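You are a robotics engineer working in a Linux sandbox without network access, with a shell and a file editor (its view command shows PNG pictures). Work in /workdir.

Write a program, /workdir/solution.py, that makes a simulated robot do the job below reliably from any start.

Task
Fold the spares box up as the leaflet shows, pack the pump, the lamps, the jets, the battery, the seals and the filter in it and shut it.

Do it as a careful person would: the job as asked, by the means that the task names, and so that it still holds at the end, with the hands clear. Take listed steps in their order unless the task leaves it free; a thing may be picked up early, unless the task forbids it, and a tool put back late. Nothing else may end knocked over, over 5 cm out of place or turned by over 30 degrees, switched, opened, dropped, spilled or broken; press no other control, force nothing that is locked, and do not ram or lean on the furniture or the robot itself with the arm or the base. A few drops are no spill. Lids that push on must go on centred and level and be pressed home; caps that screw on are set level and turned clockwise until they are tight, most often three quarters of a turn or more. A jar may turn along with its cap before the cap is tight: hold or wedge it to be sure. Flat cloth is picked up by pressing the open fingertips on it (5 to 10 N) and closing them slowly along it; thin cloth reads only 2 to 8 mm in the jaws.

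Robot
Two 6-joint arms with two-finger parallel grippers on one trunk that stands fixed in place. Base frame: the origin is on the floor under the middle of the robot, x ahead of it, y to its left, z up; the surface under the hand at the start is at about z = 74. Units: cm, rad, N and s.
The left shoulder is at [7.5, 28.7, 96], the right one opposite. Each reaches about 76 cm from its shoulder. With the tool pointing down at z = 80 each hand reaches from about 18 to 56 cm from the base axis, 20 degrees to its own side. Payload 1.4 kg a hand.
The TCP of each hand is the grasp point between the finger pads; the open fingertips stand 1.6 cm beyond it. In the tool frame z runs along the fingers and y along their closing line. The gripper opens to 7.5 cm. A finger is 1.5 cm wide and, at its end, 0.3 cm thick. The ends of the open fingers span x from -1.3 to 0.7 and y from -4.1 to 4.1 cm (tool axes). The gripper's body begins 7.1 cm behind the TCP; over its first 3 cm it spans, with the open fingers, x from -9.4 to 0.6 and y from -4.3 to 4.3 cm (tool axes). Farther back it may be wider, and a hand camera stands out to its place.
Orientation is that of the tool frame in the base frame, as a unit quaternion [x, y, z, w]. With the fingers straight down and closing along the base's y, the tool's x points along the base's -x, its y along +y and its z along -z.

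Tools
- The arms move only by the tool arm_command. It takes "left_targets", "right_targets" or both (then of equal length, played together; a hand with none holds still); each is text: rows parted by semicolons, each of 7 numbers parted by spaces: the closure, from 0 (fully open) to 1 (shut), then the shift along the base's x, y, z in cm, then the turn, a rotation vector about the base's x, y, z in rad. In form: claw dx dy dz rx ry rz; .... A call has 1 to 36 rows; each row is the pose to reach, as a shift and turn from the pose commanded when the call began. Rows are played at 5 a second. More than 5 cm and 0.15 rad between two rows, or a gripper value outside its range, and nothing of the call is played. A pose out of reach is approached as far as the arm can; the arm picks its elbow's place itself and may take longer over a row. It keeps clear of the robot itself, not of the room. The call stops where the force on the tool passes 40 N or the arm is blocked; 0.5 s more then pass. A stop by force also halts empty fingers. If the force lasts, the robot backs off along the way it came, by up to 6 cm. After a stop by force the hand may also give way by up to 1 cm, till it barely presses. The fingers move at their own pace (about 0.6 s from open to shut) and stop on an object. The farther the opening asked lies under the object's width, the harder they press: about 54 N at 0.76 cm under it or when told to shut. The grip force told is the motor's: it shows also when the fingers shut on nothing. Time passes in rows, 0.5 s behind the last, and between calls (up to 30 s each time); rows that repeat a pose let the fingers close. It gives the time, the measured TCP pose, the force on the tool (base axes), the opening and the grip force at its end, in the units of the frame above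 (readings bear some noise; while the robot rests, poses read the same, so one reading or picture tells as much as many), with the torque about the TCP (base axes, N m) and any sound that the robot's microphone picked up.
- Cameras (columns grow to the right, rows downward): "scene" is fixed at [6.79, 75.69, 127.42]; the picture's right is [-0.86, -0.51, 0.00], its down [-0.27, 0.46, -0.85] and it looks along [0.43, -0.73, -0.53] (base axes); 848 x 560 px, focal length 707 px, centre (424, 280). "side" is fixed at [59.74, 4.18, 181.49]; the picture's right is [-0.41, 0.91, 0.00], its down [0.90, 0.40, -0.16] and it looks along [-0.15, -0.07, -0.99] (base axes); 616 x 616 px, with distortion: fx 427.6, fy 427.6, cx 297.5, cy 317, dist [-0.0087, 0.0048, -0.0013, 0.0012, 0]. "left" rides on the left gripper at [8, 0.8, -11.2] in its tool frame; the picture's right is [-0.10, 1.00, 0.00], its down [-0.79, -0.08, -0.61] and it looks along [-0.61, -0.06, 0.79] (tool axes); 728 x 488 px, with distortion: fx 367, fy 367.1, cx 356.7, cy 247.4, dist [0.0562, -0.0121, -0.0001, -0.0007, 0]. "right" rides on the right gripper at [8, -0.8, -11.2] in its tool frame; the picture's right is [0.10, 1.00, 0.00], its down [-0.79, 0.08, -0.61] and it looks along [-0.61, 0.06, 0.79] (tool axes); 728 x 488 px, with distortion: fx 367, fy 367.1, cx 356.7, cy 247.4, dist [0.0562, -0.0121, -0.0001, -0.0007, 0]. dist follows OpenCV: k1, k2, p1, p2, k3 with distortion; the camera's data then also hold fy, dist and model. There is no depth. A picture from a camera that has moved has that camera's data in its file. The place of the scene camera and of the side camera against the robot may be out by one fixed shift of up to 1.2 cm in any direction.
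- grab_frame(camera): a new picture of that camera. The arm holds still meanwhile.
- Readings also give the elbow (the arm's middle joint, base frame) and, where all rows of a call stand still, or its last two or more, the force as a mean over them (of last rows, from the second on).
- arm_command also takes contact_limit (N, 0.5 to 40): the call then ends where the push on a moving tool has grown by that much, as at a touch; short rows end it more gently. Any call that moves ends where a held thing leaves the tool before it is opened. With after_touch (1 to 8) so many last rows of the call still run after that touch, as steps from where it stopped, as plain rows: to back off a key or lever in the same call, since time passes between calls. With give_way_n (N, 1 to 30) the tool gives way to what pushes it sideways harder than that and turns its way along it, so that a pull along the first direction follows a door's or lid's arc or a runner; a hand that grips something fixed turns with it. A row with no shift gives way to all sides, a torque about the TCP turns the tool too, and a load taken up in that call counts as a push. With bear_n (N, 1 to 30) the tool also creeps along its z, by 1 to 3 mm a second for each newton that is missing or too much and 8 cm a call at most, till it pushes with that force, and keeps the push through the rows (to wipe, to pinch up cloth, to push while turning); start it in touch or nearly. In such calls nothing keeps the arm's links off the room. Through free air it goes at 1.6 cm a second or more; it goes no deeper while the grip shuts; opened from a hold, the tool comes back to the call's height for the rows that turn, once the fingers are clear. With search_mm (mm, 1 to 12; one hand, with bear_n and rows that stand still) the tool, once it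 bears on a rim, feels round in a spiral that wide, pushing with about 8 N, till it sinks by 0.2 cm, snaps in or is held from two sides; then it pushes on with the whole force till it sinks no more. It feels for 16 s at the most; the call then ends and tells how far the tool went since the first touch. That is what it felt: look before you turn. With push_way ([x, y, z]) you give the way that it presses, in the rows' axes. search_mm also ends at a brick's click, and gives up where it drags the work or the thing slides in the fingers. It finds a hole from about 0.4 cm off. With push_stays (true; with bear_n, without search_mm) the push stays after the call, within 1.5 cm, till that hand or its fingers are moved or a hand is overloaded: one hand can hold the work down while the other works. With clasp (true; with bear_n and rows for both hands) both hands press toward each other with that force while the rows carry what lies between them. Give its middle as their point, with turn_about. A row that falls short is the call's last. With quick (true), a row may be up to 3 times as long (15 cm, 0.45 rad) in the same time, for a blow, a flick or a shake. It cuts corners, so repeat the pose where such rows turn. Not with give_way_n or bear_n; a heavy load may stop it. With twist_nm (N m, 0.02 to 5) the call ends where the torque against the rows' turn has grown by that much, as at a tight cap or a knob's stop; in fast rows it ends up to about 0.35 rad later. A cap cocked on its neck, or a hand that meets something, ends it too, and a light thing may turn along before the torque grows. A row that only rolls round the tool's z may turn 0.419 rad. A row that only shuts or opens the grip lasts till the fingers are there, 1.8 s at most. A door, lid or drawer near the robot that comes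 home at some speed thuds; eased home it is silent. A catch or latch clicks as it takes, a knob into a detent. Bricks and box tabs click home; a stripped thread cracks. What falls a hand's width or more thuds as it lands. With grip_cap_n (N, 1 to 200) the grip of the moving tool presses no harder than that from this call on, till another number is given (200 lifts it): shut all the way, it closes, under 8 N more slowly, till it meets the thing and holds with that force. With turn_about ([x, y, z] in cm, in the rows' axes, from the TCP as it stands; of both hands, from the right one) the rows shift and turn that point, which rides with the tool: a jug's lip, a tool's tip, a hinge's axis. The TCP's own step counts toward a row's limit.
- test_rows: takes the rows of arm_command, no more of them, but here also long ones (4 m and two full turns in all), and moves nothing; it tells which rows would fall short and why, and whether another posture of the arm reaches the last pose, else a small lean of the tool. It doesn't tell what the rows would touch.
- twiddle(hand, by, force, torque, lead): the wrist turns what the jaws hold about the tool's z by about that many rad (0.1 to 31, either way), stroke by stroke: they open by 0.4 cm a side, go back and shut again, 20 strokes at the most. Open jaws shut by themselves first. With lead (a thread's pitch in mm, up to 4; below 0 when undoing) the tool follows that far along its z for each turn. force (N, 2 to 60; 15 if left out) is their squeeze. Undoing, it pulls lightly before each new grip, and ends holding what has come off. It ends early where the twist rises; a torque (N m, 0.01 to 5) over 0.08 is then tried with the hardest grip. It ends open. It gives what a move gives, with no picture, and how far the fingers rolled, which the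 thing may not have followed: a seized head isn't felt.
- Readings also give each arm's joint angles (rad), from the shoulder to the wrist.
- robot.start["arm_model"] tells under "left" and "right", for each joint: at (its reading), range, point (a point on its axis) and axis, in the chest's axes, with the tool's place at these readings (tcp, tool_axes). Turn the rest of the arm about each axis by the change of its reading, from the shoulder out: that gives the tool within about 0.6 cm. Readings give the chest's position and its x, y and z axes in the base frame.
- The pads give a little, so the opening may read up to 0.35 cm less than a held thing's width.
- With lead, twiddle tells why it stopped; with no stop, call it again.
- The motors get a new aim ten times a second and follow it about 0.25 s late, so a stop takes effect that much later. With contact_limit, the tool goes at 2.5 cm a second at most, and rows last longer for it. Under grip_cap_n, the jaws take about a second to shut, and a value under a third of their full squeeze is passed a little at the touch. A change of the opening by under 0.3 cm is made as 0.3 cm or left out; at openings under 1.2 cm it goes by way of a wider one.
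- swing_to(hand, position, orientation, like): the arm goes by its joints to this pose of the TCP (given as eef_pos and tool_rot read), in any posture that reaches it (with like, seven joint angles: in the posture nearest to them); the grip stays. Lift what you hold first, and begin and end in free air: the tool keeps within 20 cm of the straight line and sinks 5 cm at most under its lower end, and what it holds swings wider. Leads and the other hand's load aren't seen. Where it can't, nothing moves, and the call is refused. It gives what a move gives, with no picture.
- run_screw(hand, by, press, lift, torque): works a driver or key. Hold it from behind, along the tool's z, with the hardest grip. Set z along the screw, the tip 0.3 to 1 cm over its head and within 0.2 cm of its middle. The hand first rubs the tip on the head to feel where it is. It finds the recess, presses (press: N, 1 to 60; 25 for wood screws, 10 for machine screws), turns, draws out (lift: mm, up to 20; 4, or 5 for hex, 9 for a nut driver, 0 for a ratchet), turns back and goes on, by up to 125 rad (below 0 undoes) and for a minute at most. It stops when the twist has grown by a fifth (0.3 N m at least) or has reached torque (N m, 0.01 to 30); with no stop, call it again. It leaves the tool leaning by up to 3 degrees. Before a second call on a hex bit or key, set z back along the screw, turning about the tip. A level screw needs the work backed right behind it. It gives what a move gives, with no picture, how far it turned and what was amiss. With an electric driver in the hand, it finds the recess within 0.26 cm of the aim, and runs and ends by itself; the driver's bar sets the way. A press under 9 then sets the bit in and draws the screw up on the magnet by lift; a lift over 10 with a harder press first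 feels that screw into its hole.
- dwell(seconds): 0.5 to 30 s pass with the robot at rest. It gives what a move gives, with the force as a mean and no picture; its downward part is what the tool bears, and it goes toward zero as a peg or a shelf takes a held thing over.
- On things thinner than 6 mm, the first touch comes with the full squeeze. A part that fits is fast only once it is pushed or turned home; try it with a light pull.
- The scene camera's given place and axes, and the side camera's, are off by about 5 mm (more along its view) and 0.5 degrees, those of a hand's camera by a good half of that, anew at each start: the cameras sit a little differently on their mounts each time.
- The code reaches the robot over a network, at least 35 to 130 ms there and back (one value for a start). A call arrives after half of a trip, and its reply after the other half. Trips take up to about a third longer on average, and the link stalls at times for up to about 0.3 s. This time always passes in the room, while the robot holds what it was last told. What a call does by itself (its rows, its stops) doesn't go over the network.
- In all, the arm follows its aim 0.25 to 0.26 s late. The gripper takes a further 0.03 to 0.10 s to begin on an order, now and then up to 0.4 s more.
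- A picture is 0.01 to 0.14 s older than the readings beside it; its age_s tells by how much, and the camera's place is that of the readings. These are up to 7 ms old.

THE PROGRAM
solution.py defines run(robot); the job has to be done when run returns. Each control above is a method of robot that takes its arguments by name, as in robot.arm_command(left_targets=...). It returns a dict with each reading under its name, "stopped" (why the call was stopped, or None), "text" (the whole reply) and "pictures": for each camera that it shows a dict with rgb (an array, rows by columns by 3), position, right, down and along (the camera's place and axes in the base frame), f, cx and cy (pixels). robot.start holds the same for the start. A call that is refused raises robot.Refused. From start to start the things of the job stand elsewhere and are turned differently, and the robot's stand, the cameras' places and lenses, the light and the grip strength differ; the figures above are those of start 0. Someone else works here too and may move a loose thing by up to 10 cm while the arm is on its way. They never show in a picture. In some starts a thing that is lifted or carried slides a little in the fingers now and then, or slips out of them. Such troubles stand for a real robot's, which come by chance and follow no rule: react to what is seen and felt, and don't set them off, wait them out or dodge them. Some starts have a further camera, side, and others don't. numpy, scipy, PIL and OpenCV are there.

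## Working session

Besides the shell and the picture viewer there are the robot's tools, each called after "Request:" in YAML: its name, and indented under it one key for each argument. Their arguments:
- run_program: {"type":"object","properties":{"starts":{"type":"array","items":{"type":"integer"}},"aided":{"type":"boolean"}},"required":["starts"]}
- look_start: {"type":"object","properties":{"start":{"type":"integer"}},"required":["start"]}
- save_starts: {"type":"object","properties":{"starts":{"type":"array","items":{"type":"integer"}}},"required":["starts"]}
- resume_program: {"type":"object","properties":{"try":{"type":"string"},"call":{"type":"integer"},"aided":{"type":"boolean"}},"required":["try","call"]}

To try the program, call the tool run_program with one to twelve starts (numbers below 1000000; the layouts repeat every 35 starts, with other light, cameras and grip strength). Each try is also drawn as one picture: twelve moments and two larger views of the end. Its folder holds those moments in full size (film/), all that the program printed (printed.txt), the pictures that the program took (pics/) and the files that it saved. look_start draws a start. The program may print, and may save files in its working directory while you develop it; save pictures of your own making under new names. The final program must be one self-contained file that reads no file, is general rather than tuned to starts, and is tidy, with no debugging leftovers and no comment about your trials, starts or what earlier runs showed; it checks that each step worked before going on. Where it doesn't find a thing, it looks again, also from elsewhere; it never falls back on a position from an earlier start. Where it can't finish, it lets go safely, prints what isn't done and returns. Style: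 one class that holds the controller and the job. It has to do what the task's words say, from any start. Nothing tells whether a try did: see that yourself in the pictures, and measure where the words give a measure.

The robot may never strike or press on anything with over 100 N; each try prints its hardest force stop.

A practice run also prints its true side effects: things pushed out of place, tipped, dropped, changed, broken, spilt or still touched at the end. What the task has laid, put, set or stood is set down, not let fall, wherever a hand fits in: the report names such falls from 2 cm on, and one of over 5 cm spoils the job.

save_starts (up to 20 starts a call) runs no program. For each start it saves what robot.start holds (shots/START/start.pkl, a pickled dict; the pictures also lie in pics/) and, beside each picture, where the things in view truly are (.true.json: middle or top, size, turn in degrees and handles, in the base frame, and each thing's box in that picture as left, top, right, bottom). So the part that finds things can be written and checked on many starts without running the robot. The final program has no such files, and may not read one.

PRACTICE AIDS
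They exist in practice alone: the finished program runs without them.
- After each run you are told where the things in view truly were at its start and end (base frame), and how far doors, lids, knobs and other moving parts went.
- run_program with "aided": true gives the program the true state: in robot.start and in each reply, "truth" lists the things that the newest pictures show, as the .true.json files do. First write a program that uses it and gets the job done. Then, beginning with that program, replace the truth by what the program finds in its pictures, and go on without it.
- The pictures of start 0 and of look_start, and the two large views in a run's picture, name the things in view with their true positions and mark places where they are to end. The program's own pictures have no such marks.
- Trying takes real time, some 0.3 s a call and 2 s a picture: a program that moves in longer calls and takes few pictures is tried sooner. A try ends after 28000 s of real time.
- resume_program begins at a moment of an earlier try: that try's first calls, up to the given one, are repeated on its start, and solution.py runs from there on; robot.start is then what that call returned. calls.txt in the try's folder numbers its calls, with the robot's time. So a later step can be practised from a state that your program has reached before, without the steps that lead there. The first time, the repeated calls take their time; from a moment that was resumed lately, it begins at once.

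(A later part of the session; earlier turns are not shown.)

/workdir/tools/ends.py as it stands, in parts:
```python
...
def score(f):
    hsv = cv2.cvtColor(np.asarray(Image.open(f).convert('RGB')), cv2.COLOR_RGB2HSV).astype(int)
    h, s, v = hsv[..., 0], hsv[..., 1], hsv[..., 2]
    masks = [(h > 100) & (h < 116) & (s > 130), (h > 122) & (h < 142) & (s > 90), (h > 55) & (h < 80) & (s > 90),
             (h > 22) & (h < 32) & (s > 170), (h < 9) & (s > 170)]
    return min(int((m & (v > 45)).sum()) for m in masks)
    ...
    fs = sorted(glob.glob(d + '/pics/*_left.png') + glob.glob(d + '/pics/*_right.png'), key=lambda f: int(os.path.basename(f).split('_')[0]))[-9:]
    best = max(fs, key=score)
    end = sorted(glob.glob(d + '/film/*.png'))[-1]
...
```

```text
truly, at the start (base frame, cm): spares box middle [48.5, -13.8, 74.1], turned -8.0 degrees; pump middle [51.1, 41.8, 75.0], turned -170.0 degrees; spares box inside top [48.5, -13.7, 74.3], turned -8.0 degrees; lamps middle [71.3, 16.5, 74.8], turned 74.0 degrees; jets middle [40.2, 30.8, 74.9], turned 125.0 degrees; battery middle [55.4, -43.2, 75.0], turned -163.0 degrees; seals middle [42.0, -48.3, 74.8], turned -126.0 degrees; filter middle [31.5, -31.6, 75.0], turned 133.0 degrees; spares box left front ear middle [34.3, -22.6, 74.1], turned to -0.0 degrees (shut 90.0, open 0.0); spares box left side middle [35.8, -12.0, 74.1], turned to 0.0 degrees (shut 90.0, open 0.0); spares box front wall middle [46.9, -24.5, 74.1], turned to -0.0 degrees (shut 90.0, open 0.0); spares box wall top middle [46.5, -27.5, 74.1], turned to -0.0 degrees (shut 90.0, open 0.0); spares box inner wall middle [46.1, -30.4, 74.1], turned to -0.0 degrees (shut 90.0, open 0.0); spares box left back ear middle [37.4, -1.4, 74.1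], turned to 0.0 degrees (shut 90.0, open 0.0); spares box back wall middle [50.1, -3.1, 74.1], turned to -0.0 degrees (shut 90.0, open 0.0); spares box right front ear middle [59.6, -26.3, 74.1], turned to -0.0 degrees (shut 90.0, open 0.0)
truly, at the end (base frame, cm): spares box middle [39.1, -0.1, 74.1], turned -4.0 degrees; pump middle [34.4, 4.4, 75.3], turned 176.0 degrees; spares box inside top [39.1, 0.1, 74.3], turned -4.0 degrees; lamps middle [40.8, 3.5, 75.1], turned -94.0 degrees; jets middle [45.8, 3.4, 75.2], turned 86.0 degrees; battery middle [33.7, -2.1, 75.3], turned -94.0 degrees; seals middle [39.4, -3.4, 75.1], turned -94.0 degrees; filter middle [44.7, -4.0, 75.3], turned -94.0 degrees; spares box left back ear middle [32.4, 8.2, 76.8], turned to 89.5 degrees (shut 90.0, open 0.0); spares box wall top middle [38.6, -7.9, 79.5], turned to 84.8 degrees (shut 90.0, open 0.0); spares box left front ear middle [31.4, -7.4, 76.8], turned to 89.6 degrees (shut 90.0, open 0.0); spares box back wall middle [39.7, 8.2, 76.8], turned to 87.7 degrees (shut 90.0, open 0.0); spares box front wall middle [38.6, -8.3, 76.8], turned to 89.5 degrees (shut 90.0, open 0.0); spares box inner wall middle [38.6, -7.5, 76.9], turned to 94.4 degrees (shut 90.0, open 0.0); spares box lid flap middle [38.6, -7.1, 76.6], turned to 85.1 degrees (shut 90.0, open 0.0); spares box right front ear middle [45.8, -8.4, 76.8], turned to 89.6 degrees (shut 90.0, open 0.0)
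truly, parts that move: spares box left front ear turns from 90 (shut) to 0 (open) degrees: -0 at the start, -17 to 152.6 on the way, 89.6 at the end; spares box left side turns from 90 (shut) to 0 (open) degrees: 0 at the start, 0 to 143.8 on the way, 89.7 at the end; spares box front wall turns from 90 (shut) to 0 (open) degrees: -0 at the start, -0 to 90.5 on the way, 89.5 at the end; spares box wall top turns from 90 (shut) to 0 (open) degrees: -0 at the start, -0.1 to 97.6 on the way, 84.8 at the end; spares box inner wall turns from 90 (shut) to 0 (open) degrees: -0 at the start, -0.1 to 109.2 on the way, 94.4 at the end; spares box left back ear turns from 90 (shut) to 0 (open) degrees: 0 at the start, -17.3 to 151.8 on the way, 89.5 at the end; spares box back wall turns from 90 (shut) to 0 (open) degrees: -0 at the start, -2.5 to 90.5 on the way, 87.7 at the end; spares box right front ear turns from 90 (shut) to 0 (open) degrees: -0 at the start, -27.3 to 152.1 on the way, 89.6 at the end
The box is folded, packed and shut.

start 169: the program ran to its end; ended at 1160 s after 716 calls; force stops 0; side effects: none; picture: runs/140_start169/film.png
truly, at the start (base frame, cm): spares box middle [37.8, 4.5, 74.1], turned -30.0 degrees; pump middle [47.0, 53.0, 75.0], turned -147.0 degrees; spares box inside top [37.9, 4.6, 74.3], turned -30.0 degrees; lamps middle [57.6, 39.6, 74.8], turned -90.0 degrees; jets middle [34.3, 36.0, 74.9], turned -139.0 degrees; battery middle [33.1, -26.9, 75.0], turned -101.0 degrees; seals middle [24.9, -24.0, 74.8], turned 31.0 degrees; filter middle [58.7, -24.8, 75.0], turned 177.0 degrees; spares box wall top middle [31.0, -7.5, 74.1], turned to -0.0 degrees (shut 90.0, open 0.0); spares box front wall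 middle [32.5, -4.9, 74.1], turned to -0.0 degrees (shut 90.0, open 0.0); spares box inner wall middle [29.5, -10.1, 74.1], turned to -0.0 degrees (shut 90.0, open 0.0); spares box left front ear middle [21.4, 1.5, 74.1], turned to -0.0 degrees (shut 90.0, open 0.0); spares box left side middle [26.7, 10.8, 74.1], turned to 0.0 degrees (shut 90.0, open 0.0); spares box right front ear middle [43.6, -11.2, 74.1], turned to -0.0 degrees (shut 90.0, open 0.0); spares box left back ear middle [32.0, 20.2, 74.1], turned to 0.0 degrees (shut 90.0, open 0.0); spares box left lid wing middle [38.3, 29.0, 74.1], turned to 0.0 degrees (shut 90.0, open 0.0)
truly, at the end (base frame, cm): spares box middle [38.9, -1.0, 74.1], turned -5.0 degrees; pump middle [34.2, 3.8, 75.3], turned -5.0 degrees; spares box inside top [38.9, -0.8, 74.3], turned -5.0 degrees; lamps middle [40.6, 2.5, 75.1], turned -95.0 degrees; jets middle [45.5, 2.7, 75.2], turned 85.0 degrees; battery middle [33.3, -2.9, 75.3], turned -95.0 degrees; seals middle [39.0, -4.5, 75.1], turned 84.0 degrees; spares box wall top middle [38.2, -8.8, 79.5], turned to 84.9 degrees (shut 90.0, open 0.0); spares box left front ear middle [31.0, -8.2, 76.8], turned to 89.6 degrees (shut 90.0, open 0.0); spares box left back ear middle [32.4, 7.4, 76.8], turned to 89.5 degrees (shut 90.0, open 0.0); spares box front wall middle [38.2, -9.2, 76.8], turned to 89.5 degrees (shut 90.0, open 0.0); spares box inner wall middle [38.3, -8.4, 76.9], turned to 94.3 degrees (shut 90.0, open 0.0); spares box lid flap middle [38.3, -8.0, 76.6], turned to 85.1 degrees (shut 90.0, open 0.0); spares box back wall middle [39.6, 7.2, 76.8], turned to 87.7 degrees (shut 90.0, open 0.0); spares box right front ear middle [45.4, -9.5, 76.8],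 turned to 89.6 degrees (shut 90.0, open 0.0); spares box left lid wing middle [29.2, 0.3, 77.1], turned to 88.1 degrees (shut 90.0, open 0.0)
truly, parts that move: spares box wall top turns from 90 (shut) to 0 (open) degrees: -0 at the start, -0.4 to 97.2 on the way, 84.9 at the end; spares box front wall turns from 90 (shut) to 0 (open) degrees: -0 at the start, -0 to 90.5 on the way, 89.5 at the end; spares box inner wall turns from 90 (shut) to 0 (open) degrees: -0 at the start, -0.5 to 110 on the way, 94.3 at the end; spares box left front ear turns from 90 (shut) to 0 (open) degrees: -0 at the start, -20.1 to 152.2 on the way, 89.6 at the end; spares box left side turns from 90 (shut) to 0 (open) degrees: 0 at the start, 0 to 145 on the way, 90.2 at the end; spares box right front ear turns from 90 (shut) to 0 (open) degrees: -0 at the start, -26.1 to 152.8 on the way, 89.6 at the end; spares box left back ear turns from 90 (shut) to 0 (open) degrees: 0 at the start, -20.4 to 152.6 on the way, 89.5 at the end; spares box left lid wing turns from 90 (shut) to 0 (open) degrees: 0 at the start, 0 to 148.8 on the way, 88.1 at the end
The box is folded, packed and shut.

start 170: the program ran to its end; ended at 1213 s after 704 calls; force stops 3, the hardest at 40 N; side effects: none; picture: runs/140_start170/film.png
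truly, at the start (base frame, cm): spares box middle [41.4, -13.3, 74.1], turned 3.0 degrees; pump middle [43.2, 42.6, 75.0], turned -45.0 degrees; spares box inside top [41.4, -13.2, 74.3], turned 3.0 degrees; lamps middle [43.3, 25.8, 74.8], turned 132.0 degrees; jets middle [56.1, 34.7, 74.9], turned -118.0 degrees; battery middle [44.1, -43.8, 75.0], turned -128.0 degrees; seals middle [27.8, -45.3, 74.8], turned 133.0 degrees; filter middle [58.8, -34.2, 75.0], turned -83.0 degrees; spares box left front ear middle [29.2, -24.7, 74.1], turned to -0.0 degrees (shut 90.0, open 0.0); spares box left side middle [28.6, -13.9, 74.1], turned to 0.0 degrees (shut 90.0, open 0.0); spares box front wall middle [42.0, -24.1, 74.1], turned to -0.0 degrees (shut 90.0, open 0.0); spares box wall top middle [42.1, -27.1, 74.1], turned to -0.0 degrees (shut 90.0, open 0.0); spares box inner wall middle [42.2, -30.1, 74.1], turned to -0.0 degrees (shut 90.0, open 0.0); spares box left back ear middle [28.1, -3.2, 74.1], turned to 0.0 degrees (shut 90.0, open 0.0); spares box back wall middle [40.9, -2.5, 74.1], turned to -0.0 degrees (shut 90.0, open 0.0); spares box right front ear middle [54.7, -23.5, 74.1], turned to -0.0 degrees (shut 90.0, open 0.0)
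truly, at the end (base frame, cm): spares box middle [39.0, -2.0, 74.1], turned -4.0 degrees; spares box inside top [39.0, -1.9, 74.3], turned -4.0 degrees; lamps middle [40.4, 2.1, 75.1], turned 85.0 degrees; jets middle [45.7, 1.6, 75.2], turned 86.0 degrees; seals middle [39.4, -5.2, 75.1], turned -94.0 degrees; filter middle [44.4, -6.4, 75.3], turned -95.0 degrees; spares box wall top middle [38.4, -9.9, 79.5], turned to 84.3 degrees (shut 90.0, open 0.0); spares box left front ear middle [31.2, -9.3, 76.8], turned to 89.6 degrees (shut 90.0, open 0.0); spares box front wall middle [38.4, -10.2, 76.8], turned to 89.5 degrees (shut 90.0, open 0.0); spares box inner wall middle [38.4, -9.5, 76.9], turned to 94.9 degrees (shut 90.0, open 0.0); spares box lid flap middle [38.5, -9.0, 76.6], turned to 85.1 degrees (shut 90.0, open 0.0); spares box left back ear middle [32.4, 6.3, 76.8], turned to 89.5 degrees (shut 90.0, open 0.0); spares box back wall middle [39.6, 6.2, 76.8], turned to 87.7 degrees (shut 90.0, open 0.0); spares box right front ear middle [45.6, -10.4, 76.8], turned to 89.6 degrees (shut 90.0, open 0.0); spares box lid middle [39.1, -1.3, 79.1], turned to 94.7 degrees (shut 90.0, open 0.0); spares box left side middle [28.9, -1.3, 76.8], turned to 89.7 degrees (shut 90.0, open 0.0)
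truly, parts that move: spares box left front ear turns from 90 (shut) to 0 (open) degrees: -0 at the start, -13.2 to 152.7 on the way, 89.6 at the end; spares box left side turns from 90 (shut) to 0 (open) degrees: 0 at the start, 0 to 142.4 on the way, 89.7 at the end; spares box front wall turns from 90 (shut) to 0 (open) degrees: -0 at the start, -0 to 90.5 on the way, 89.5 at the end; spares box wall top turns from 90 (shut) to 0 (open) degrees: -0 at the start, -0.3 to 97.3 on the way, 84.3 at the end; spares box inner wall turns from 90 (shut) to 0 (open) degrees: -0 at the start, -0.4 to 109.5 on the way, 94.9 at the end; spares box left back ear turns from 90 (shut) to 0 (open) degrees: 0 at the start, -13.4 to 152.1 on the way, 89.5 at the end; spares box back wall turns from 90 (shut) to 0 (open) degrees: -0 at the start, -2.7 to 90.5 on the way, 87.7 at the end; spares box right front ear turns from 90 (shut) to 0 (open) degrees: -0 at the start, -26.5 to 152 on the way, 89.6 at the end
The box is folded, packed and shut.

start 171: the program ran to its end; ended at 1228 s after 719 calls; force stops 1, the hardest at 40 N; side effects: none; picture: runs/140_start171/film.png
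truly, at the start (base frame, cm): spares box middle [39.7, 6.6, 74.1], turned 141.0 degrees; pump middle [52.3, 29.0, 75.0], turned -146.0 degrees; spares box inside top [39.6, 6.4, 74.3], turned 141.0 degrees; lamps middle [41.6, 43.7, 74.8], turned 157.0 degrees; jets middle [54.7, 41.8, 74.9], turned -54.0 degrees; battery middle [55.6, -22.6, 75.0], turned -107.0 degrees; seals middle [46.8, -28.7, 74.8], turned 80.0 degrees; filter middle [52.6, -32.7, 75.0], turned 90.0 degrees; spares box left lid wing middle [35.5, -17.5, 74.1], turned to 0.0 degrees (shut 90.0, open 0.0); spares box lid flap middle [20.3, -17.6, 74.1], turned to 0.0 degrees (shut 90.0, open 0.0); spares box right front ear middle [36.5, 23.0, 74.1], turned to -0.0 degrees (shut 90.0, open 0.0); spares box lid middle [26.5, -9.9, 74.1], turned to -0.0 degrees (shut 90.0, open 0.0); spares box right side middle [29.7, 14.6, 74.1], turned to 0.0 degrees (shut 90.0, open 0.0); spares box left back ear middle [43.0, -9.8, 74.1], turned to 0.0 degrees (shut 90.0, open 0.0)
truly, at the end (base frame, cm): spares box middle [39.4, 0.1, 74.1], turned -174.0 degrees; pump middle [34.1, 2.8, 75.3], turned -173.0 degrees; spares box inside top [39.5, -0.1, 74.3], turned -174.0 degrees; jets middle [45.2, 3.8, 75.2], turned -85.0 degrees; battery middle [34.7, -3.6, 75.3], turned 95.0 degrees; seals middle [40.6, -4.2, 75.1], turned -86.0 degrees; filter middle [46.1, -3.6, 75.3], turned -84.0 degrees; spares box wall top middle [38.7, 7.9, 79.5], turned to 85.5 degrees (shut 90.0, open 0.0); spares box right back ear middle [33.0, -8.4, 76.8], turned to 89.5 degrees (shut 90.0, open 0.0); spares box right front ear middle [31.5, 7.2, 76.8], turned to 89.6 degrees (shut 90.0, open 0.0); spares box front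 wall middle [38.6, 8.2, 76.8], turned to 89.5 degrees (shut 90.0, open 0.0); spares box back wall middle [40.3, -8.1, 76.8], turned to 87.7 degrees (shut 90.0, open 0.0); spares box inner wall middle [38.7, 7.5, 76.9], turned to 93.7 degrees (shut 90.0, open 0.0); spares box lid flap middle [38.8, 7.1, 76.6], turned to 85.1 degrees (shut 90.0, open 0.0); spares box left front ear middle [45.8, 8.6, 76.7], turned to 89.6 degrees (shut 90.0, open 0.0); spares box left back ear middle [47.3, -7.0, 76.7], turned to 89.5 degrees (shut 90.0, open 0.0)
truly, parts that move: spares box left lid wing turns from 90 (shut) to 0 (open) degrees: 0 at the start, 0 to 150.4 on the way, 88.3 at the end; spares box lid flap turns from 90 (shut) to 0 (open) degrees: 0 at the start, 0 to 121 on the way, 85.1 at the end; spares box right front ear turns from 90 (shut) to 0 (open) degrees: -0 at the start, -18 to 152.5 on the way, 89.6 at the end; spares box lid turns from 90 (shut) to 0 (open) degrees: -0 at the start, -1.1 to 94.7 on the way, 94.7 at the end; spares box right side turns from 90 (shut) to 0 (open) degrees: 0 at the start, 0 to 144.2 on the way, 89.7 at the end; spares box left back ear turns from 90 (shut) to 0 (open) degrees: 0 at the start, -25.2 to 153.7 on the way, 89.5 at the end; spares box wall top turns from 90 (shut) to 0 (open) degrees: -0 at the start, -0.3 to 97.7 on the way, 85.5 at the end; spares box front wall turns from 90 (shut) to 0 (open) degrees: -0 at the start, -0 to 90.5 on the way, 89.5 at the end
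The box is folded, packed and shut.

start 172: the program ran to its end; ended at 1205 s after 723 calls; force stops 1, the hardest at 40 N; side effects: none; picture: runs/140_start172/film.png
truly, at the start (base frame, cm): spares box middle [48.9, 14.2, 74.1], turned 34.0 degrees; pump middle [46.8, 55.9, 75.0], turned 23.0 degrees; spares box inside top [48.8, 14.4, 74.3], turned 34.0 degrees; lamps middle [54.1, 46.5, 74.8], turned 11.0 degrees; jets middle [75.5, 39.7, 74.9], turned 58.0 degrees; battery middle [63.4, -9.0, 75.0], turned -96.0 degrees; seals middle [43.4, -29.9, 74.8], turned 81.0 degrees; filter middle [67.3, -19.6, 75.0], turned -93.0 degrees; spares box left lid wing middle [27.1, 25.3, 74.1], turned to 0.0 degrees (shut 90.0, open 0.0); spares box lid middle [36.9, 31.7, 74.1], turned to -0.0 degrees (shut 90.0, open 0.0); spares box left back ear middle [32.2, 15.9, 74.1], turned to 0.0 degrees (shut 90.0, open 0.0); spares box back wall middle [42.8, 23.2, 74.1], turned to -0.0 degrees (shut 90.0, open 0.0); spares box lid flap middle [31.4, 39.8, 74.1], turned to 0.0 degrees (shut 90.0, open 0.0); spares box right lid wing middle [46.4, 38.6, 74.1], turned to 0.0 degrees (shut 90.0, open 0.0); spares box left side middle [38.3, 7.0, 74.1], turned to 0.0 degrees (shut 90.0, open 0.0); spares box right back ear middle [53.4, 30.4, 74.1], turned to 0.0 degrees (shut 90.0, open 0.0)
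truly, at the end (base frame, cm): spares box middle [40.6, -1.7, 74.1], turned -3.0 degrees; pump middle [35.9, 3.5, 75.3], turned 177.0 degrees; spares box inside top [40.6, -1.5, 74.3], turned -3.0 degrees; lamps middle [41.9, 2.2, 75.1], turned -93.0 degrees; jets middle [46.8, 1.9, 75.2], turned -92.0 degrees; battery middle [35.1, -4.1, 75.3], turned -93.0 degrees; seals middle [40.9, -5.0, 75.1], turned 86.0 degrees; filter middle [46.2, -5.3, 75.3], turned -93.0 degrees; spares box wall top middle [40.2, -9.5, 79.5], turned to 85.7 degrees (shut 90.0, open 0.0); spares box left front ear middle [33.0, -9.1, 76.8], turned to 89.6 degrees (shut 90.0, open 0.0); spares box left back ear middle [33.8, 6.6, 76.8], turned to 89.5 degrees (shut 90.0, open 0.0); spares box front wall middle [40.1, -9.8, 76.8], turned to 89.5 degrees (shut 90.0, open 0.0); spares box inner wall middle [40.2, -9.1, 76.9], turned to 93.6 degrees (shut 90.0, open 0.0); spares box back wall middle [41.1, 6.6, 76.8], turned to 87.7 degrees (shut 90.0, open 0.0); spares box lid flap middle [40.2, -8.7, 76.6], turned to 85.1 degrees (shut 90.0, open 0.0); spares box right front ear middle [47.3, -9.9, 76.8], turned to 89.6 degrees (shut 90.0, open 0.0)
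truly, parts that move: spares box left lid wing turns from 90 (shut) to 0 (open) degrees: 0 at the start, 0 to 148.6 on the way, 88.1 at the end; spares box lid turns from 90 (shut) to 0 (open) degrees: -0 at the start, -0.4 to 94.7 on the way, 94.7 at the end; spares box left back ear turns from 90 (shut) to 0 (open) degrees: 0 at the start, -13.6 to 152.5 on the way, 89.5 at the end; spares box back wall turns from 90 (shut) to 0 (open) degrees: -0 at the start, -1.4 to 90.5 on the way, 87.7 at the end; spares box lid flap turns from 90 (shut) to 0 (open) degrees: 0 at the start, 0 to 126 on the way, 85.1 at the end; spares box right lid wing turns from 90 (shut) to 0 (open) degrees: 0 at the start, 0 to 152.2 on the way, 89 at the end; spares box left side turns from 90 (shut) to 0 (open) degrees: 0 at the start, 0 to 142.5 on the way, 89.9 at the end; spares box right back ear turns from 90 (shut) to 0 (open) degrees: 0 at the start, -27.8 to 153.2 on the way, 89.5 at the end
The box is folded, packed and shut.

start 173: the program ran to its end; ended at 1314 s after 776 calls; force stops 2, the hardest at 40 N; side effects: none; picture: runs/140_start173/film.png
truly, at the start (base frame, cm): spares box middle [44.6, 10.4, 74.1], turned 169.0 degrees; pump middle [54.8, 40.3, 75.0], turned 55.0 degrees; spares box inside top [44.6, 10.2, 74.3], turned 169.0 degrees; lamps middle [50.7, 47.9, 74.8], turned 10.0 degrees; jets middle [41.2, 37.1, 74.9], turned -86.0 degrees; battery middle [36.1, -35.5, 75.0], turned -18.0 degrees; seals middle [33.1, -27.8, 74.8], turned 143.0 degrees; filter middle [58.4, -21.0, 75.0], turned 89.0 degrees; spares box right lid wing middle [29.0, -8.5, 74.1], turned to 0.0 degrees (shut 90.0, open 0.0); spares box right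 side middle [32.0, 12.8, 74.1], turned to 0.0 degrees (shut 90.0, open 0.0); spares box right back ear middle [30.0, 2.2, 74.1], turned to 0.0 degrees (shut 90.0, open 0.0); spares box right front ear middle [34.1, 23.4, 74.1], turned to -0.0 degrees (shut 90.0, open 0.0); spares box lid middle [40.6, -10.4, 74.1], turned to 0.0 degrees (shut 90.0, open 0.0); spares box back wall middle [42.6, -0.3, 74.1], turned to -0.0 degrees (shut 90.0, open 0.0); spares box front wall middle [46.7, 21.0, 74.1], turned to -0.0 degrees (shut 90.0, open 0.0); spares box lid flap middle [38.7, -20.0, 74.1], turned to 0.0 degrees (shut 90.0, open 0.0)
truly, at the end (base frame, cm): spares box middle [40.5, 2.1, 74.1], turned -174.0 degrees; pump middle [35.2, 4.9, 75.3], turned 7.0 degrees; spares box inside top [40.5, 1.9, 74.3], turned -174.0 degrees; lamps middle [41.5, 5.0, 75.1], turned -84.0 degrees; jets middle [46.4, 5.4, 75.2], turned -83.0 degrees; battery middle [35.9, -1.2, 75.3], turned 95.0 degrees; seals middle [41.6, -2.2, 75.1], turned -85.0 degrees; filter middle [46.9, -1.5, 75.3], turned -84.0 degrees; spares box wall top middle [39.6, 9.9, 79.5], turned to 85.9 degrees (shut 90.0, open 0.0); spares box right front ear middle [32.4, 9.1, 76.8], turned to 89.6 degrees (shut 90.0, open 0.0); spares box right back ear middle [34.1, -6.5, 76.8], turned to 89.5 degrees (shut 90.0, open 0.0); spares box front wall middle [39.6, 10.2, 76.8], turned to 89.5 degrees (shut 90.0, open 0.0); spares box inner wall middle [39.7, 9.5, 76.9], turned to 93.3 degrees (shut 90.0, open 0.0); spares box lid flap middle [39.7, 9.1, 76.6], turned to 85.1 degrees (shut 90.0, open 0.0); spares box back wall middle [41.3, -6.1, 76.8], turned to 87.7 degrees (shut 90.0, open 0.0); spares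 box left front ear middle [46.8, 10.6, 76.8], turned to 89.6 degrees (shut 90.0, open 0.0)
truly, parts that move: spares box right lid wing turns from 90 (shut) to 0 (open) degrees: 0 at the start, 0 to 149.3 on the way, 88.3 at the end; spares box right side turns from 90 (shut) to 0 (open) degrees: 0 at the start, 0 to 144.7 on the way, 89.7 at the end; spares box right back ear turns from 90 (shut) to 0 (open) degrees: 0 at the start, -19.6 to 152 on the way, 89.5 at the end; spares box right front ear turns from 90 (shut) to 0 (open) degrees: -0 at the start, -19.3 to 152.7 on the way, 89.6 at the end; spares box lid turns from 90 (shut) to 0 (open) degrees: 0 at the start, -0.6 to 94.7 on the way, 94.7 at the end; spares box back wall turns from 90 (shut) to 0 (open) degrees: -0 at the start, -2.2 to 90.5 on the way, 87.7 at the end; spares box front wall turns from 90 (shut) to 0 (open) degrees: -0 at the start, -0 to 90.5 on the way, 89.5 at the end; spares box lid flap turns from 90 (shut) to 0 (open) degrees: 0 at the start, -0.1 to 125.1 on the way, 85.1 at the end
The box is folded, packed and shut.

start 174: the program ran to its end; ended at 1106 s after 669 calls; force stops 1, the hardest at 40 N; side effects: none; picture: runs/140_start174/film.png
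truly, at the start (base frame, cm): spares box middle [50.7, -5.3, 74.1], turned -14.0 degrees; pump middle [47.6, 39.8, 75.0], turned -130.0 degrees; spares box inside top [50.7, -5.1, 74.3], turned -14.0 degrees; lamps middle [69.2, 28.6, 74.8], turned -28.0 degrees; jets middle [56.1, 33.4, 74.9], turned -54.0 degrees; battery middle [51.4, -35.1, 75.0], turned -166.0 degrees; seals middle [42.2, -33.8, 74.8], turned 157.0 degrees; filter middle [62.0, -31.9, 75.0], turned -47.0 degrees; spares box left back ear middle [40.9, 8.3, 74.1], turned to 0.0 degrees (shut 90.0, open 0.0); spares box left lid wing middle [44.6, 18.4, 74.1], turned to 0.0 degrees (shut 90.0, open 0.0); spares box left side middle [38.3, -2.1, 74.1], turned to 0.0 degrees (shut 90.0, open 0.0); spares box back wall middle [53.4, 5.2, 74.1], turned to -0.0 degrees (shut 90.0, open 0.0); spares box lid middle [55.9, 15.2, 74.1], turned to 0.0 degrees (shut 90.0, open 0.0); spares box left front ear middle [35.6, -12.5, 74.1], turned to -0.0 degrees (shut 90.0, open 0.0); spares box lid flap middle [58.3, 24.8, 74.1], turned to 0.0 degrees (shut 90.0, open 0.0); spares box front wall middle [48.0, -15.8, 74.1], turned to -0.0 degrees (shut 90.0, open 0.0)
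truly, at the end (base frame, cm): spares box middle [40.2, -0.6, 74.1], turned -4.0 degrees; pump middle [35.5, 4.2, 75.3], turned 176.0 degrees; spares box inside top [40.2, -0.4, 74.3], turned -4.0 degrees; lamps middle [41.8, 3.2, 75.1], turned -94.0 degrees; jets middle [46.7, 3.4, 75.2], turned -93.0 degrees; battery middle [34.7, -2.5, 75.3], turned -94.0 degrees; filter middle [45.7, -4.1, 75.3], turned 86.0 degrees; spares box wall top middle [39.6, -8.4, 79.5], turned to 84.9 degrees (shut 90.0, open 0.0); spares box left back ear middle [33.6, 7.8, 76.8], turned to 89.5 degrees (shut 90.0, open 0.0); spares box left front ear middle [32.4, -7.9, 76.8], turned to 89.6 degrees (shut 90.0, open 0.0); spares box front wall middle [39.6, -8.7, 76.8], turned to 89.5 degrees (shut 90.0, open 0.0); spares box back wall middle [40.8, 7.7, 76.8], turned to 87.8 degrees (shut 90.0, open 0.0); spares box inner wall middle [39.6, -8.0, 76.9], turned to 94.3 degrees (shut 90.0, open 0.0); spares box lid flap middle [39.7, -7.6, 76.6], turned to 85.1 degrees (shut 90.0, open 0.0); spares box right front ear middle [46.8, -8.9, 76.8], turned to 89.6 degrees (shut 90.0, open 0.0); spares box left lid wing middle [30.5, 0.6, 77.1], turned to 88.1 degrees (shut 90.0, open 0.0)
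truly, parts that move: spares box left back ear turns from 90 (shut) to 0 (open) degrees: 0 at the start, -19.2 to 151.9 on the way, 89.5 at the end; spares box left lid wing turns from 90 (shut) to 0 (open) degrees: 0 at the start, 0 to 145.9 on the way, 88.1 at the end; spares box left side turns from 90 (shut) to 0 (open) degrees: 0 at the start, 0 to 144.5 on the way, 90 at the end; spares box back wall turns from 90 (shut) to 0 (open) degrees: -0 at the start, -2 to 90.5 on the way, 87.8 at the end; spares box lid turns from 90 (shut) to 0 (open) degrees: 0 at the start, -0.4 to 94.7 on the way, 94.7 at the end; spares box left front ear turns from 90 (shut) to 0 (open) degrees: -0 at the start, -18.9 to 152.3 on the way, 89.6 at the end; spares box lid flap turns from 90 (shut) to 0 (open) degrees: 0 at the start, 0 to 126 on the way, 85.1 at the end; spares box front wall turns from 90 (shut) to 0 (open) degrees: -0 at the start, -0 to 90.5 on the way, 89.5 at the end
The box is folded, packed and shut.

start 183: the program ran to its end; ended at 1183 s after 728 calls; force stops 3, the hardest at 45 N; side effects: none; picture: runs/140_start183/film.png
truly, at the start (base frame, cm): spares box middle [45.0, -8.5, 74.1], turned 45.0 degrees; pump middle [35.8, 27.3, 75.0], turned -117.0 degrees; spares box inside top [44.9, -8.4, 74.3], turned 45.0 degrees; lamps middle [57.7, 23.5, 74.8], turned 148.0 degrees; jets middle [55.0, 43.0, 74.9], turned 149.0 degrees; battery middle [36.5, -42.8, 75.0], turned 2.0 degrees; seals middle [36.7, -34.8, 74.8], turned -116.0 degrees; filter middle [51.2, -32.6, 75.0], turned 167.0 degrees; spares box left side middle [35.9, -17.6, 74.1], turned to 0.0 degrees (shut 90.0, open 0.0); spares box left back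 ear middle [28.3, -10.0, 74.1], turned to 0.0 degrees (shut 90.0, open 0.0); spares box left front ear middle [43.6, -25.2, 74.1], turned to -0.0 degrees (shut 90.0, open 0.0); spares box back wall middle [37.3, -0.9, 74.1], turned to -0.0 degrees (shut 90.0, open 0.0); spares box left lid wing middle [21.5, -1.7, 74.1], turned to 0.0 degrees (shut 90.0, open 0.0); spares box front wall middle [52.7, -16.2, 74.1], turned to -0.0 degrees (shut 90.0, open 0.0); spares box lid middle [30.0, 6.4, 74.1], turned to -0.0 degrees (shut 90.0, open 0.0); spares box wall top middle [54.8, -18.3, 74.1], turned to -0.0 degrees (shut 90.0, open 0.0)
truly, at the end (base frame, cm): spares box middle [40.1, 0.9, 74.1], turned -5.0 degrees; pump middle [35.9, 5.7, 75.3], turned -4.0 degrees; spares box inside top [40.1, 1.1, 74.3], turned -5.0 degrees; lamps middle [42.1, 4.5, 75.1], turned 85.0 degrees; jets middle [47.2, 3.8, 75.2], turned 85.0 degrees; seals middle [40.1, -2.4, 75.1], turned -94.0 degrees; filter middle [45.8, -2.6, 75.3], turned -94.0 degrees; spares box wall top middle [39.5, -6.9, 79.5], turned to 84.8 degrees (shut 90.0, open 0.0); spares box left back ear middle [33.5, 9.3, 76.8], turned to 89.5 degrees (shut 90.0, open 0.0); spares box left front ear middle [32.3, -6.3, 76.8], turned to 89.6 degrees (shut 90.0, open 0.0); spares box front wall middle [39.5, -7.3, 76.8], turned to 89.5 degrees (shut 90.0, open 0.0); spares box back wall middle [40.8, 9.1, 76.8], turned to 87.7 degrees (shut 90.0, open 0.0); spares box inner wall middle [39.5, -6.5, 76.9], turned to 94.4 degrees (shut 90.0, open 0.0); spares box lid flap middle [39.5, -6.1, 76.6], turned to 85.1 degrees (shut 90.0, open 0.0); spares box right front ear middle [46.7, -7.5, 76.8], turned to 89.6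 degrees (shut 90.0, open 0.0); spares box left lid wing middle [30.4, 2.1, 77.1], turned to 88.1 degrees (shut 90.0, open 0.0)
truly, parts that move: spares box left side turns from 90 (shut) to 0 (open) degrees: 0 at the start, 0 to 145.1 on the way, 89.7 at the end; spares box left back ear turns from 90 (shut) to 0 (open) degrees: 0 at the start, -20.7 to 152.2 on the way, 89.5 at the end; spares box left front ear turns from 90 (shut) to 0 (open) degrees: -0 at the start, -20.4 to 151.9 on the way, 89.6 at the end; spares box back wall turns from 90 (shut) to 0 (open) degrees: -0 at the start, -1.8 to 90.5 on the way, 87.7 at the end; spares box left lid wing turns from 90 (shut) to 0 (open) degrees: 0 at the start, 0 to 147.2 on the way, 88.1 at the end; spares box front wall turns from 90 (shut) to 0 (open) degrees: -0 at the start, -0 to 90.3 on the way, 89.5 at the end; spares box lid turns from 90 (shut) to 0 (open) degrees: -0 at the start, -0.4 to 94.7 on the way, 94.7 at the end; spares box wall top turns from 90 (shut) to 0 (open) degrees: -0 at the start, -0.3 to 97.3 on the way, 84.8 at the end
The box is folded, packed and shut.

start 186: the program ran to its end; ended at 1208 s after 747 calls; force stops 1, the hardest at 40 N; side effects: none; picture: runs/140_start186/film.png
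truly, at the start (base frame, cm): spares box middle [29.1, -7.5, 74.1], turned 7.0 degrees; pump middle [45.1, 24.3, 75.0], turned -166.0 degrees; spares box inside top [29.1, -7.3, 74.3], turned 7.0 degrees; lamps middle [22.7, 38.8, 74.8], turned 55.0 degrees; jets middle [58.3, 34.9, 74.9], turned 174.0 degrees; battery middle [51.0, -43.9, 75.0], turned 166.0 degrees; seals middle [43.0, -37.2, 74.8], turned 58.0 degrees; filter middle [36.9, -30.6, 75.0], turned 169.0 degrees; spares box back wall middle [27.9, 3.3, 74.1], turned to -0.0 degrees (shut 90.0, open 0.0); spares box lid middle [26.7, 13.5, 74.1], turned to 0.0 degrees (shut 90.0, open 0.0); spares box right back ear middle [40.6, 4.7, 74.1], turned to 0.0 degrees (shut 90.0, open 0.0); spares box right lid wing middle [38.4, 15.2, 74.1], turned to 0.0 degrees (shut 90.0, open 0.0); spares box front wall middle [30.4, -18.3, 74.1], turned to -0.0 degrees (shut 90.0, open 0.0); spares box lid flap middle [25.6, 23.3, 74.1], turned to 0.0 degrees (shut 90.0, open 0.0); spares box wall top middle [30.7, -21.2, 74.1], turned to -0.0 degrees (shut 90.0, open 0.0); spares box right side middle [41.9, -6.0, 74.1], turned to 0.0 degrees (shut 90.0, open 0.0)
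truly, at the end (base frame, cm): spares box middle [39.7, -0.1, 74.1], turned -5.0 degrees; pump middle [35.4, 4.6, 75.3], turned -6.0 degrees; spares box inside top [39.7, 0.0, 74.3], turned -5.0 degrees; seals middle [40.0, -3.9, 75.1], turned 84.0 degrees; filter middle [45.1, -4.6, 75.3], turned -95.0 degrees; spares box wall top middle [39.0, -8.0, 79.5], turned to 87.1 degrees (shut 90.0, open 0.0); spares box left front ear middle [31.8, -7.3, 76.8], turned to 89.6 degrees (shut 90.0, open 0.0); spares box front wall middle [39.0, -8.3, 76.8], turned to 89.5 degrees (shut 90.0, open 0.0); spares box inner wall middle [39.0, -7.6, 76.9], turned to 92.2 degrees (shut 90.0, open 0.0); spares box back wall middle [40.5, 8.1, 76.8], turned to 88.1 degrees (shut 90.0, open 0.0); spares box lid flap middle [39.1, -7.1, 76.6], turned to 85.4 degrees (shut 90.0, open 0.0); spares box right front ear middle [46.2, -8.6, 76.8], turned to 89.6 degrees (shut 90.0, open 0.0); spares box right back ear middle [47.6, 7.0, 76.8], turned to 89.5 degrees (shut 90.0, open 0.0); spares box left lid wing middle [30.0, 1.2, 77.1], turned to 88.1 degrees (shut 90.0, open 0.0); spares box lid middle [39.8, 0.5, 79.1], turned to 94.4 degrees (shut 90.0, open 0.0); spares box left side middle [29.6, 0.8, 76.8], turned to 89.7 degrees (shut 90.0, open 0.0)
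truly, parts that move: spares box back wall turns from 90 (shut) to 0 (open) degrees: -0 at the start, -2.2 to 90.5 on the way, 88.1 at the end; spares box lid turns from 90 (shut) to 0 (open) degrees: 0 at the start, -0.4 to 94.4 on the way, 94.4 at the end; spares box right back ear turns from 90 (shut) to 0 (open) degrees: 0 at the start, -27.5 to 152.5 on the way, 89.5 at the end; spares box right lid wing turns from 90 (shut) to 0 (open) degrees: 0 at the start, -0.1 to 151.4 on the way, 89 at the end; spares box front wall turns from 90 (shut) to 0 (open) degrees: -0 at the start, -0 to 90.5 on the way, 89.5 at the end; spares box lid flap turns from 90 (shut) to 0 (open) degrees: 0 at the start, -0.2 to 122.2 on the way, 85.4 at the end; spares box wall top turns from 90 (shut) to 0 (open) degrees: -0 at the start, -0.2 to 98 on the way, 87.1 at the end; spares box right side turns from 90 (shut) to 0 (open) degrees: 0 at the start, 0 to 147.5 on the way, 90.2 at the end
The box is folded, packed and shut.
```

```bash
cd /workdir; sed -i 's/\[-9:\]/[-14:]/' tools/ends.py; python3 - <<'EOF'
import re
s=open('/workdir/tools/ends.py').read()
s=s.replace("best = max(fs, key=score)","best = [f for f in fs if score(f) > 150][-1] if any(score(f) > 150 for f in fs) else max(fs, key=score)")
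open('/workdir/tools/ends.py','w').write(s)
EOF
python3 tools/ends.py 140; cmp solution.py runs/140_start186/solution.py && echo same
```

```text
same
```

View /workdir/tmp/ends140.png

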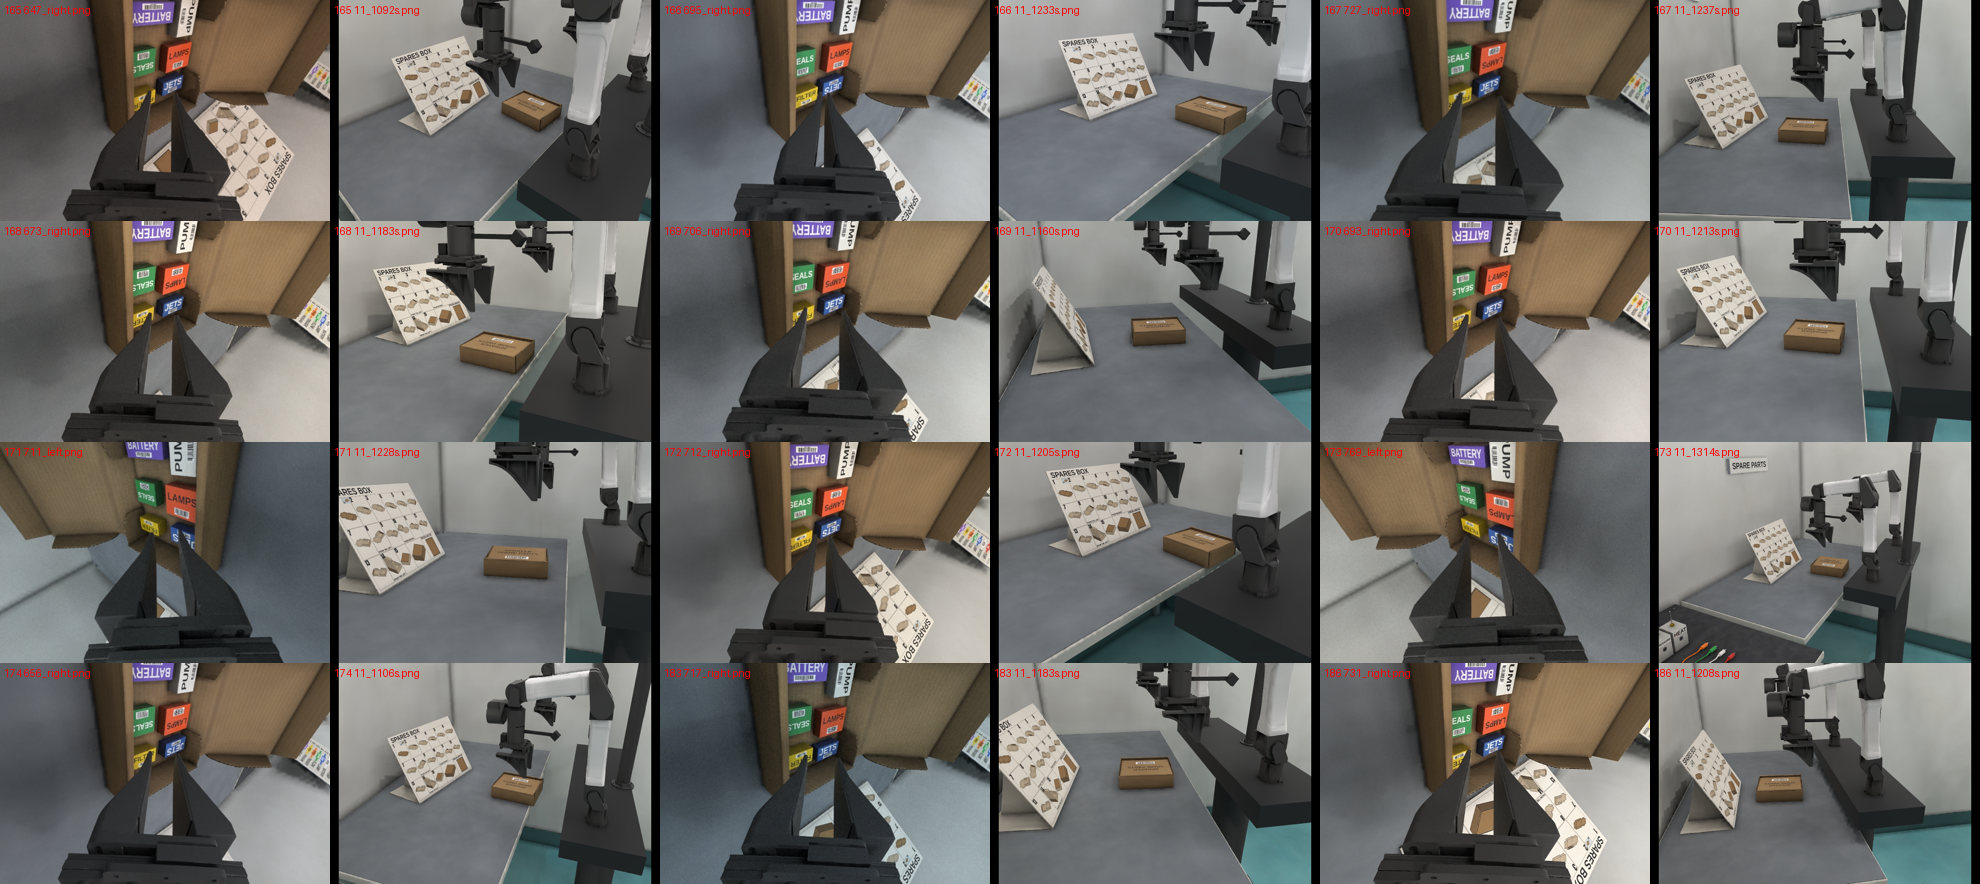

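```bash
cd /workdir; sed -n 1,62p solution.py; echo ...; tail -75 solution.py; echo; grep -n "#" solution.py | cut -c1-170 | head -60; grep -n -i "trial\|start [0-9]\|run [0-9]\|batch\|debug\|TODO\|import " solution.py; python3 -m pyflakes solution.py 2>&1 | head
```

```text
"""Fold the spares box as its leaflet shows, pack the six cartons in it and shut it.

Lengths are in cm, angles in degrees unless they are joint angles, poses are 4 x 4 matrices.
The box frame has its origin on the table under the middle of the box's floor, X across the
blank and Y toward the lid. Where the lid lies to the robot's right, the program works in the
mirror image of the room, so "left" always names the hand on the lid's side.
"""
from functools import partial

import cv2
import numpy as np
from scipy.ndimage import gaussian_filter, map_coordinates
from scipy.optimize import least_squares
from scipy.spatial import ConvexHull
from scipy.spatial.transform import Rotation

HANDS = ("left", "right")
OTHER = {"left": "right", "right": "left"}
JOINTS = [0, 1, 3, 4, 5, 6]
STIFFNESS = np.array([8000, 8000, 8000, 1000, 1000, 1000.0])  # N cm / rad
STRAIGHT = 0.24  # the elbow's reading when the arm is stretched out
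TABLE = 74.0
TABLE_LENGTH = 120.0
CARD = 0.3
OPENING = 7.5
DOWN = np.diag([-1.0, 1.0, -1.0])
TIP = np.array([0.0, 0.0, 1.5])
SET = 0.63  # the share of a fold, beyond its first 8 degrees, that a crease keeps
SETTING = 5.0  # seconds for which a fold is held
LEANS = (0, 12, 24, 35, 43)
FRONT_GRIP = 3.2  # X of the right hand on the front wall, which leaves room for the left hand beside it
# work: how far the middle of the box should stand from the table's front edge, its least and greatest x, its heading
STATIONS = {
    "far side": (3, 39.0, 40.0, -5),
    "near side": (13, 39.5, 47.0, -5),
    "front": (8, 40.2, 43.0, -5),
    "back ear": (8, 38.0, 41.5, -5),
    "far wing": (6, 39.0, 41.0, -5),
    "near wing": (10.5, 39.5, 45.0, -5),
    "near wing's swing": (10, 43.0, 45.0, 20),
    "lid": (8, 39.0, 42.0, -5),
}
# the shapes in which a box is sought that has moved while one of these creases was worked
GUESSES = {
    "front": [{"front": 10, "top": 0, "inner": 0}, {"front": 88, "top": 88, "inner": 88}],
    "back": [{"back": 0, "lid": 0}, {"back": 45, "lid": 22}, {"back": 88, "lid": 88}],
}
# name: size, the logarithms of its red and blue over its green (None for white), its X and its heading in the box
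CARTONS = {
    "pump": ((5.0, 3.6, 2.0), None, -4.9, 0),
    "lamps": ((5.6, 4.0, 1.7), (0.87, -0.36), 1.2, 90),
    "jets": ((5.2, 2.6, 1.8), (-0.35, 0.47), 6.1, 90),
    "battery": ((7.0, 2.2, 2.0), (0.22, 0.63), -5.2, 90),
    "seals": ((4.4, 3.4, 1.7), (-0.62, -0.48), 0.5, 90),
    "filter": ((4.6, 2.4, 2.1), (0.2, -1.2), 5.8, 90),
}
# Where a carton may go in the box, the best first: how far from its own place, and how high over the floor
# it is released. The height is for a gap that takes the carton but not the fingers beside it.
BERTHS = ((1.3, 0), (3, 0), (3, 1.7), (20, 0), (20, 1.7))


def _symmetric(half):
...
            raise Unfinished(f"the {name} doesn't get into the box")

    def check_packing(self):
        """Look into the box and pack again what has left it or lies in the lid's way."""
        for attempt in range(4):
            for name in set(CARTONS) - self.look_inside(list(CARTONS)):
                try:
                    self.search(name)
                except Unfinished as trouble:
                    print(f"Going on although {trouble}: it was last seen in the box.")
            amiss = [name for name, carton in self.cartons.items() if not self.in_box(carton["pose"])
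                     or (attempt == 0 and not self.stowed(name) and self.plan_move(name, BERTHS[1]))]
            if not amiss:
                return
            for name in amiss:
                self.pack(name)
        raise Unfinished("the cartons don't stay in the box")

    # ---------------------------------------------------------------- the job

    def steps(self):
        """The job in the leaflet's order; the sides are named as the leaflet names them."""
        yield "finding the blank and the cartons", self.survey
        yield "making room on the table", self.clear_table
        sides = ((self.mirror, "right"), (-self.mirror, "left"))
        for side, word in sides:
            yield f"the {word} side", partial(self.raise_flap, ("side", side))
            yield f"the {word} front ear", partial(self.fold_ear, ("front ear", side))
        yield "the front wall with its top and the inner wall", self.fold_front
        for side, word in sides:
            yield f"the {word} back ear", partial(self.fold_ear, ("back ear", side))
        for side, word in sides:
            yield f"the {word} wing", partial(self.raise_flap, ("wing", side))
        yield "the lid's flap", self.fold_flap
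        yield "the back wall", self.raise_back
        for name in CARTONS:
            yield f"packing the {name}", partial(self.pack, name)
        yield "seeing that all is packed", self.check_packing
        yield "shutting the lid", self.shut_lid

    def withdraw(self):
        """Let go of the work and take both hands clear of it."""
        for hand in HANDS:
            try:
                self.park(hand)
            except (Unfinished, self.robot.Refused) as trouble:
                print(f"The {hand} hand stays where it is: {trouble}")

    def attempt(self, step):
        """Do a step; if it fails, stand back, look at the box afresh and do it once more."""
        try:
            step()
        except Exception as trouble:
            print(f"Once more, since {trouble}.")
            self.withdraw()
            if self.table is not None:
                self.travel("right", self.overlook("right", 18), 0)
                self.look("right")
            step()

    def run(self):
        steps = self.steps()
        for title, step in steps:
            try:
                self.attempt(step)
            except Exception as trouble:
                print(f"Stopped: {trouble}. Not done: {'; '.join([title] + [title for title, _ in steps])}.")
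                break
        else:
            print("The box is folded, packed and shut.")
        self.withdraw()


def run(robot):
    SparesBoxJob(robot).run()

20:STIFFNESS = np.array([8000, 8000, 8000, 1000, 1000, 1000.0])  # N cm / rad
21:STRAIGHT = 0.24  # the elbow's reading when the arm is stretched out
28:SET = 0.63  # the share of a fold, beyond its first 8 degrees, that a crease keeps
29:SETTING = 5.0  # seconds for which a fold is held
31:FRONT_GRIP = 3.2  # X of the right hand on the front wall, which leaves room for the left hand beside it
32:# work: how far the middle of the box should stand from the table's front edge, its least and greatest x, its heading
43:# the shapes in which a box is sought that has moved while one of these creases was worked
48:# name: size, the logarithms of its red and blue over its green (None for white), its X and its heading in the box
57:# Where a carton may go in the box, the best first: how far from its own place, and how high over the floor
58:# it is released. The height is for a gap that takes the carton but not the fingers beside it.
329:    # ---------------------------------------------------------------- the robot, and its mirror image
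377:    # ---------------------------------------------------------------- kinematics
490:    # ---------------------------------------------------------------- motion
621:        # The raised lid is given more room, as far as the arm's reach allows.
650:    # ---------------------------------------------------------------- pictures
725:    # ---------------------------------------------------------------- the box in pictures
841:    # ---------------------------------------------------------------- finding the blank, calibration
1057:    # ---------------------------------------------------------------- the table and the cartons in pictures
1108:            # On the table it is told by its brightness; in the shade of the box it is the only grey thing.
1202:    # ---------------------------------------------------------------- placing and holding the box
1384:    # ---------------------------------------------------------------- the sides, the wings and the ears
1427:        # A flat flap is lifted by friction alone, so each new attempt squeezes and stands a little differently.
1431:        # At the table's brink the outer fingertip may not dip, or it catches on the table instead of the flap.
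1441:            # The squeeze has folded the flap up between the fingers, or they have slipped off it.
1458:        # A side meets more resistance than a wing: its ears jam on the flat walls.
1478:                # A flap that won't start is tried with the arm in an easier posture.
1533:                # The camera may have had the ear edge-on.
1540:    # ---------------------------------------------------------------- the front wall
1574:            # The strip is curled already: the outer finger lifts the wall itself.
1652:    # ---------------------------------------------------------------- the lid
1693:            # A wing that was knocked back would land on its side and keep the lid open.
1849:    # ---------------------------------------------------------------- moving the cartons
1925:        # A hand comes straight down, so it also has to keep out from under the lid, which may stand a little higher or lower.
2052:    # ---------------------------------------------------------------- the job
8:from functools import partial
10:import cv2
11:import numpy as np
12:from scipy.ndimage import gaussian_filter, map_coordinates
13:from scipy.optimize import least_squares
14:from scipy.spatial import ConvexHull
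15:from scipy.spatial.transform import Rotation
python3.13: No module named pyflakes
```

```bash
cd /workdir; head -c 1200 runs/140_start183/calls.txt; echo; grep -n "grip_cap" runs/140_start183/calls.txt | cut -c1-260 | head -20; grep -n -i "stop\|left the\|slip\|thud" runs/140_start183/calls.txt | cut -c1-260 | head
```

```text
1 1.6 s arm_command
2 1.6 s grab_frame
3 1.8 s grab_frame
4 1.8 s grab_frame
5 1.9 s grab_frame
6 3.1 s grab_frame
7 3.2 s grab_frame
8 3.3 s grab_frame
9 3.4 s grab_frame
10 6.3 s arm_command
11 6.4 s grab_frame
12 8.2 s arm_command
13 8.2 s grab_frame
14 10.2 s arm_command
15 10.2 s grab_frame
16 12.3 s arm_command
17 12.3 s grab_frame
18 14.1 s arm_command
19 14.2 s grab_frame
20 16.4 s arm_command
21 16.4 s grab_frame
22 19.7 s arm_command
23 19.7 s grab_frame
24 21.8 s arm_command
25 21.9 s grab_frame
26 23.5 s arm_command
27 23.5 s grab_frame
28 25.8 s arm_command
29 27.7 s arm_command
30 27.8 s grab_frame
31 29.6 s arm_command
32 29.7 s grab_frame
33 31.7 s arm_command
34 31.7 s grab_frame
35 33.1 s arm_command
36 33.2 s grab_frame
37 34.8 s arm_command
38 34.9 s grab_frame
39 37.1 s arm_command
40 37.1 s grab_frame
41 40.4 s arm_command
42 40.4 s grab_frame
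43 42.5 s arm_command
44 42.5 s grab_frame
45 44.1 s arm_command
46 44.2 s grab_frame
47 46.4 s arm_command
48 46.5 s grab_frame
49 58.8 s arm_command
50 58.8 s grab_frame
51 60.4 s arm_command
52 61.4 s arm_command
53 63.5 s arm_command
54 66.3 s arm_command
55 67.1 s arm_command
56 68.3 s arm_command
57 69.4 s arm_comm
```

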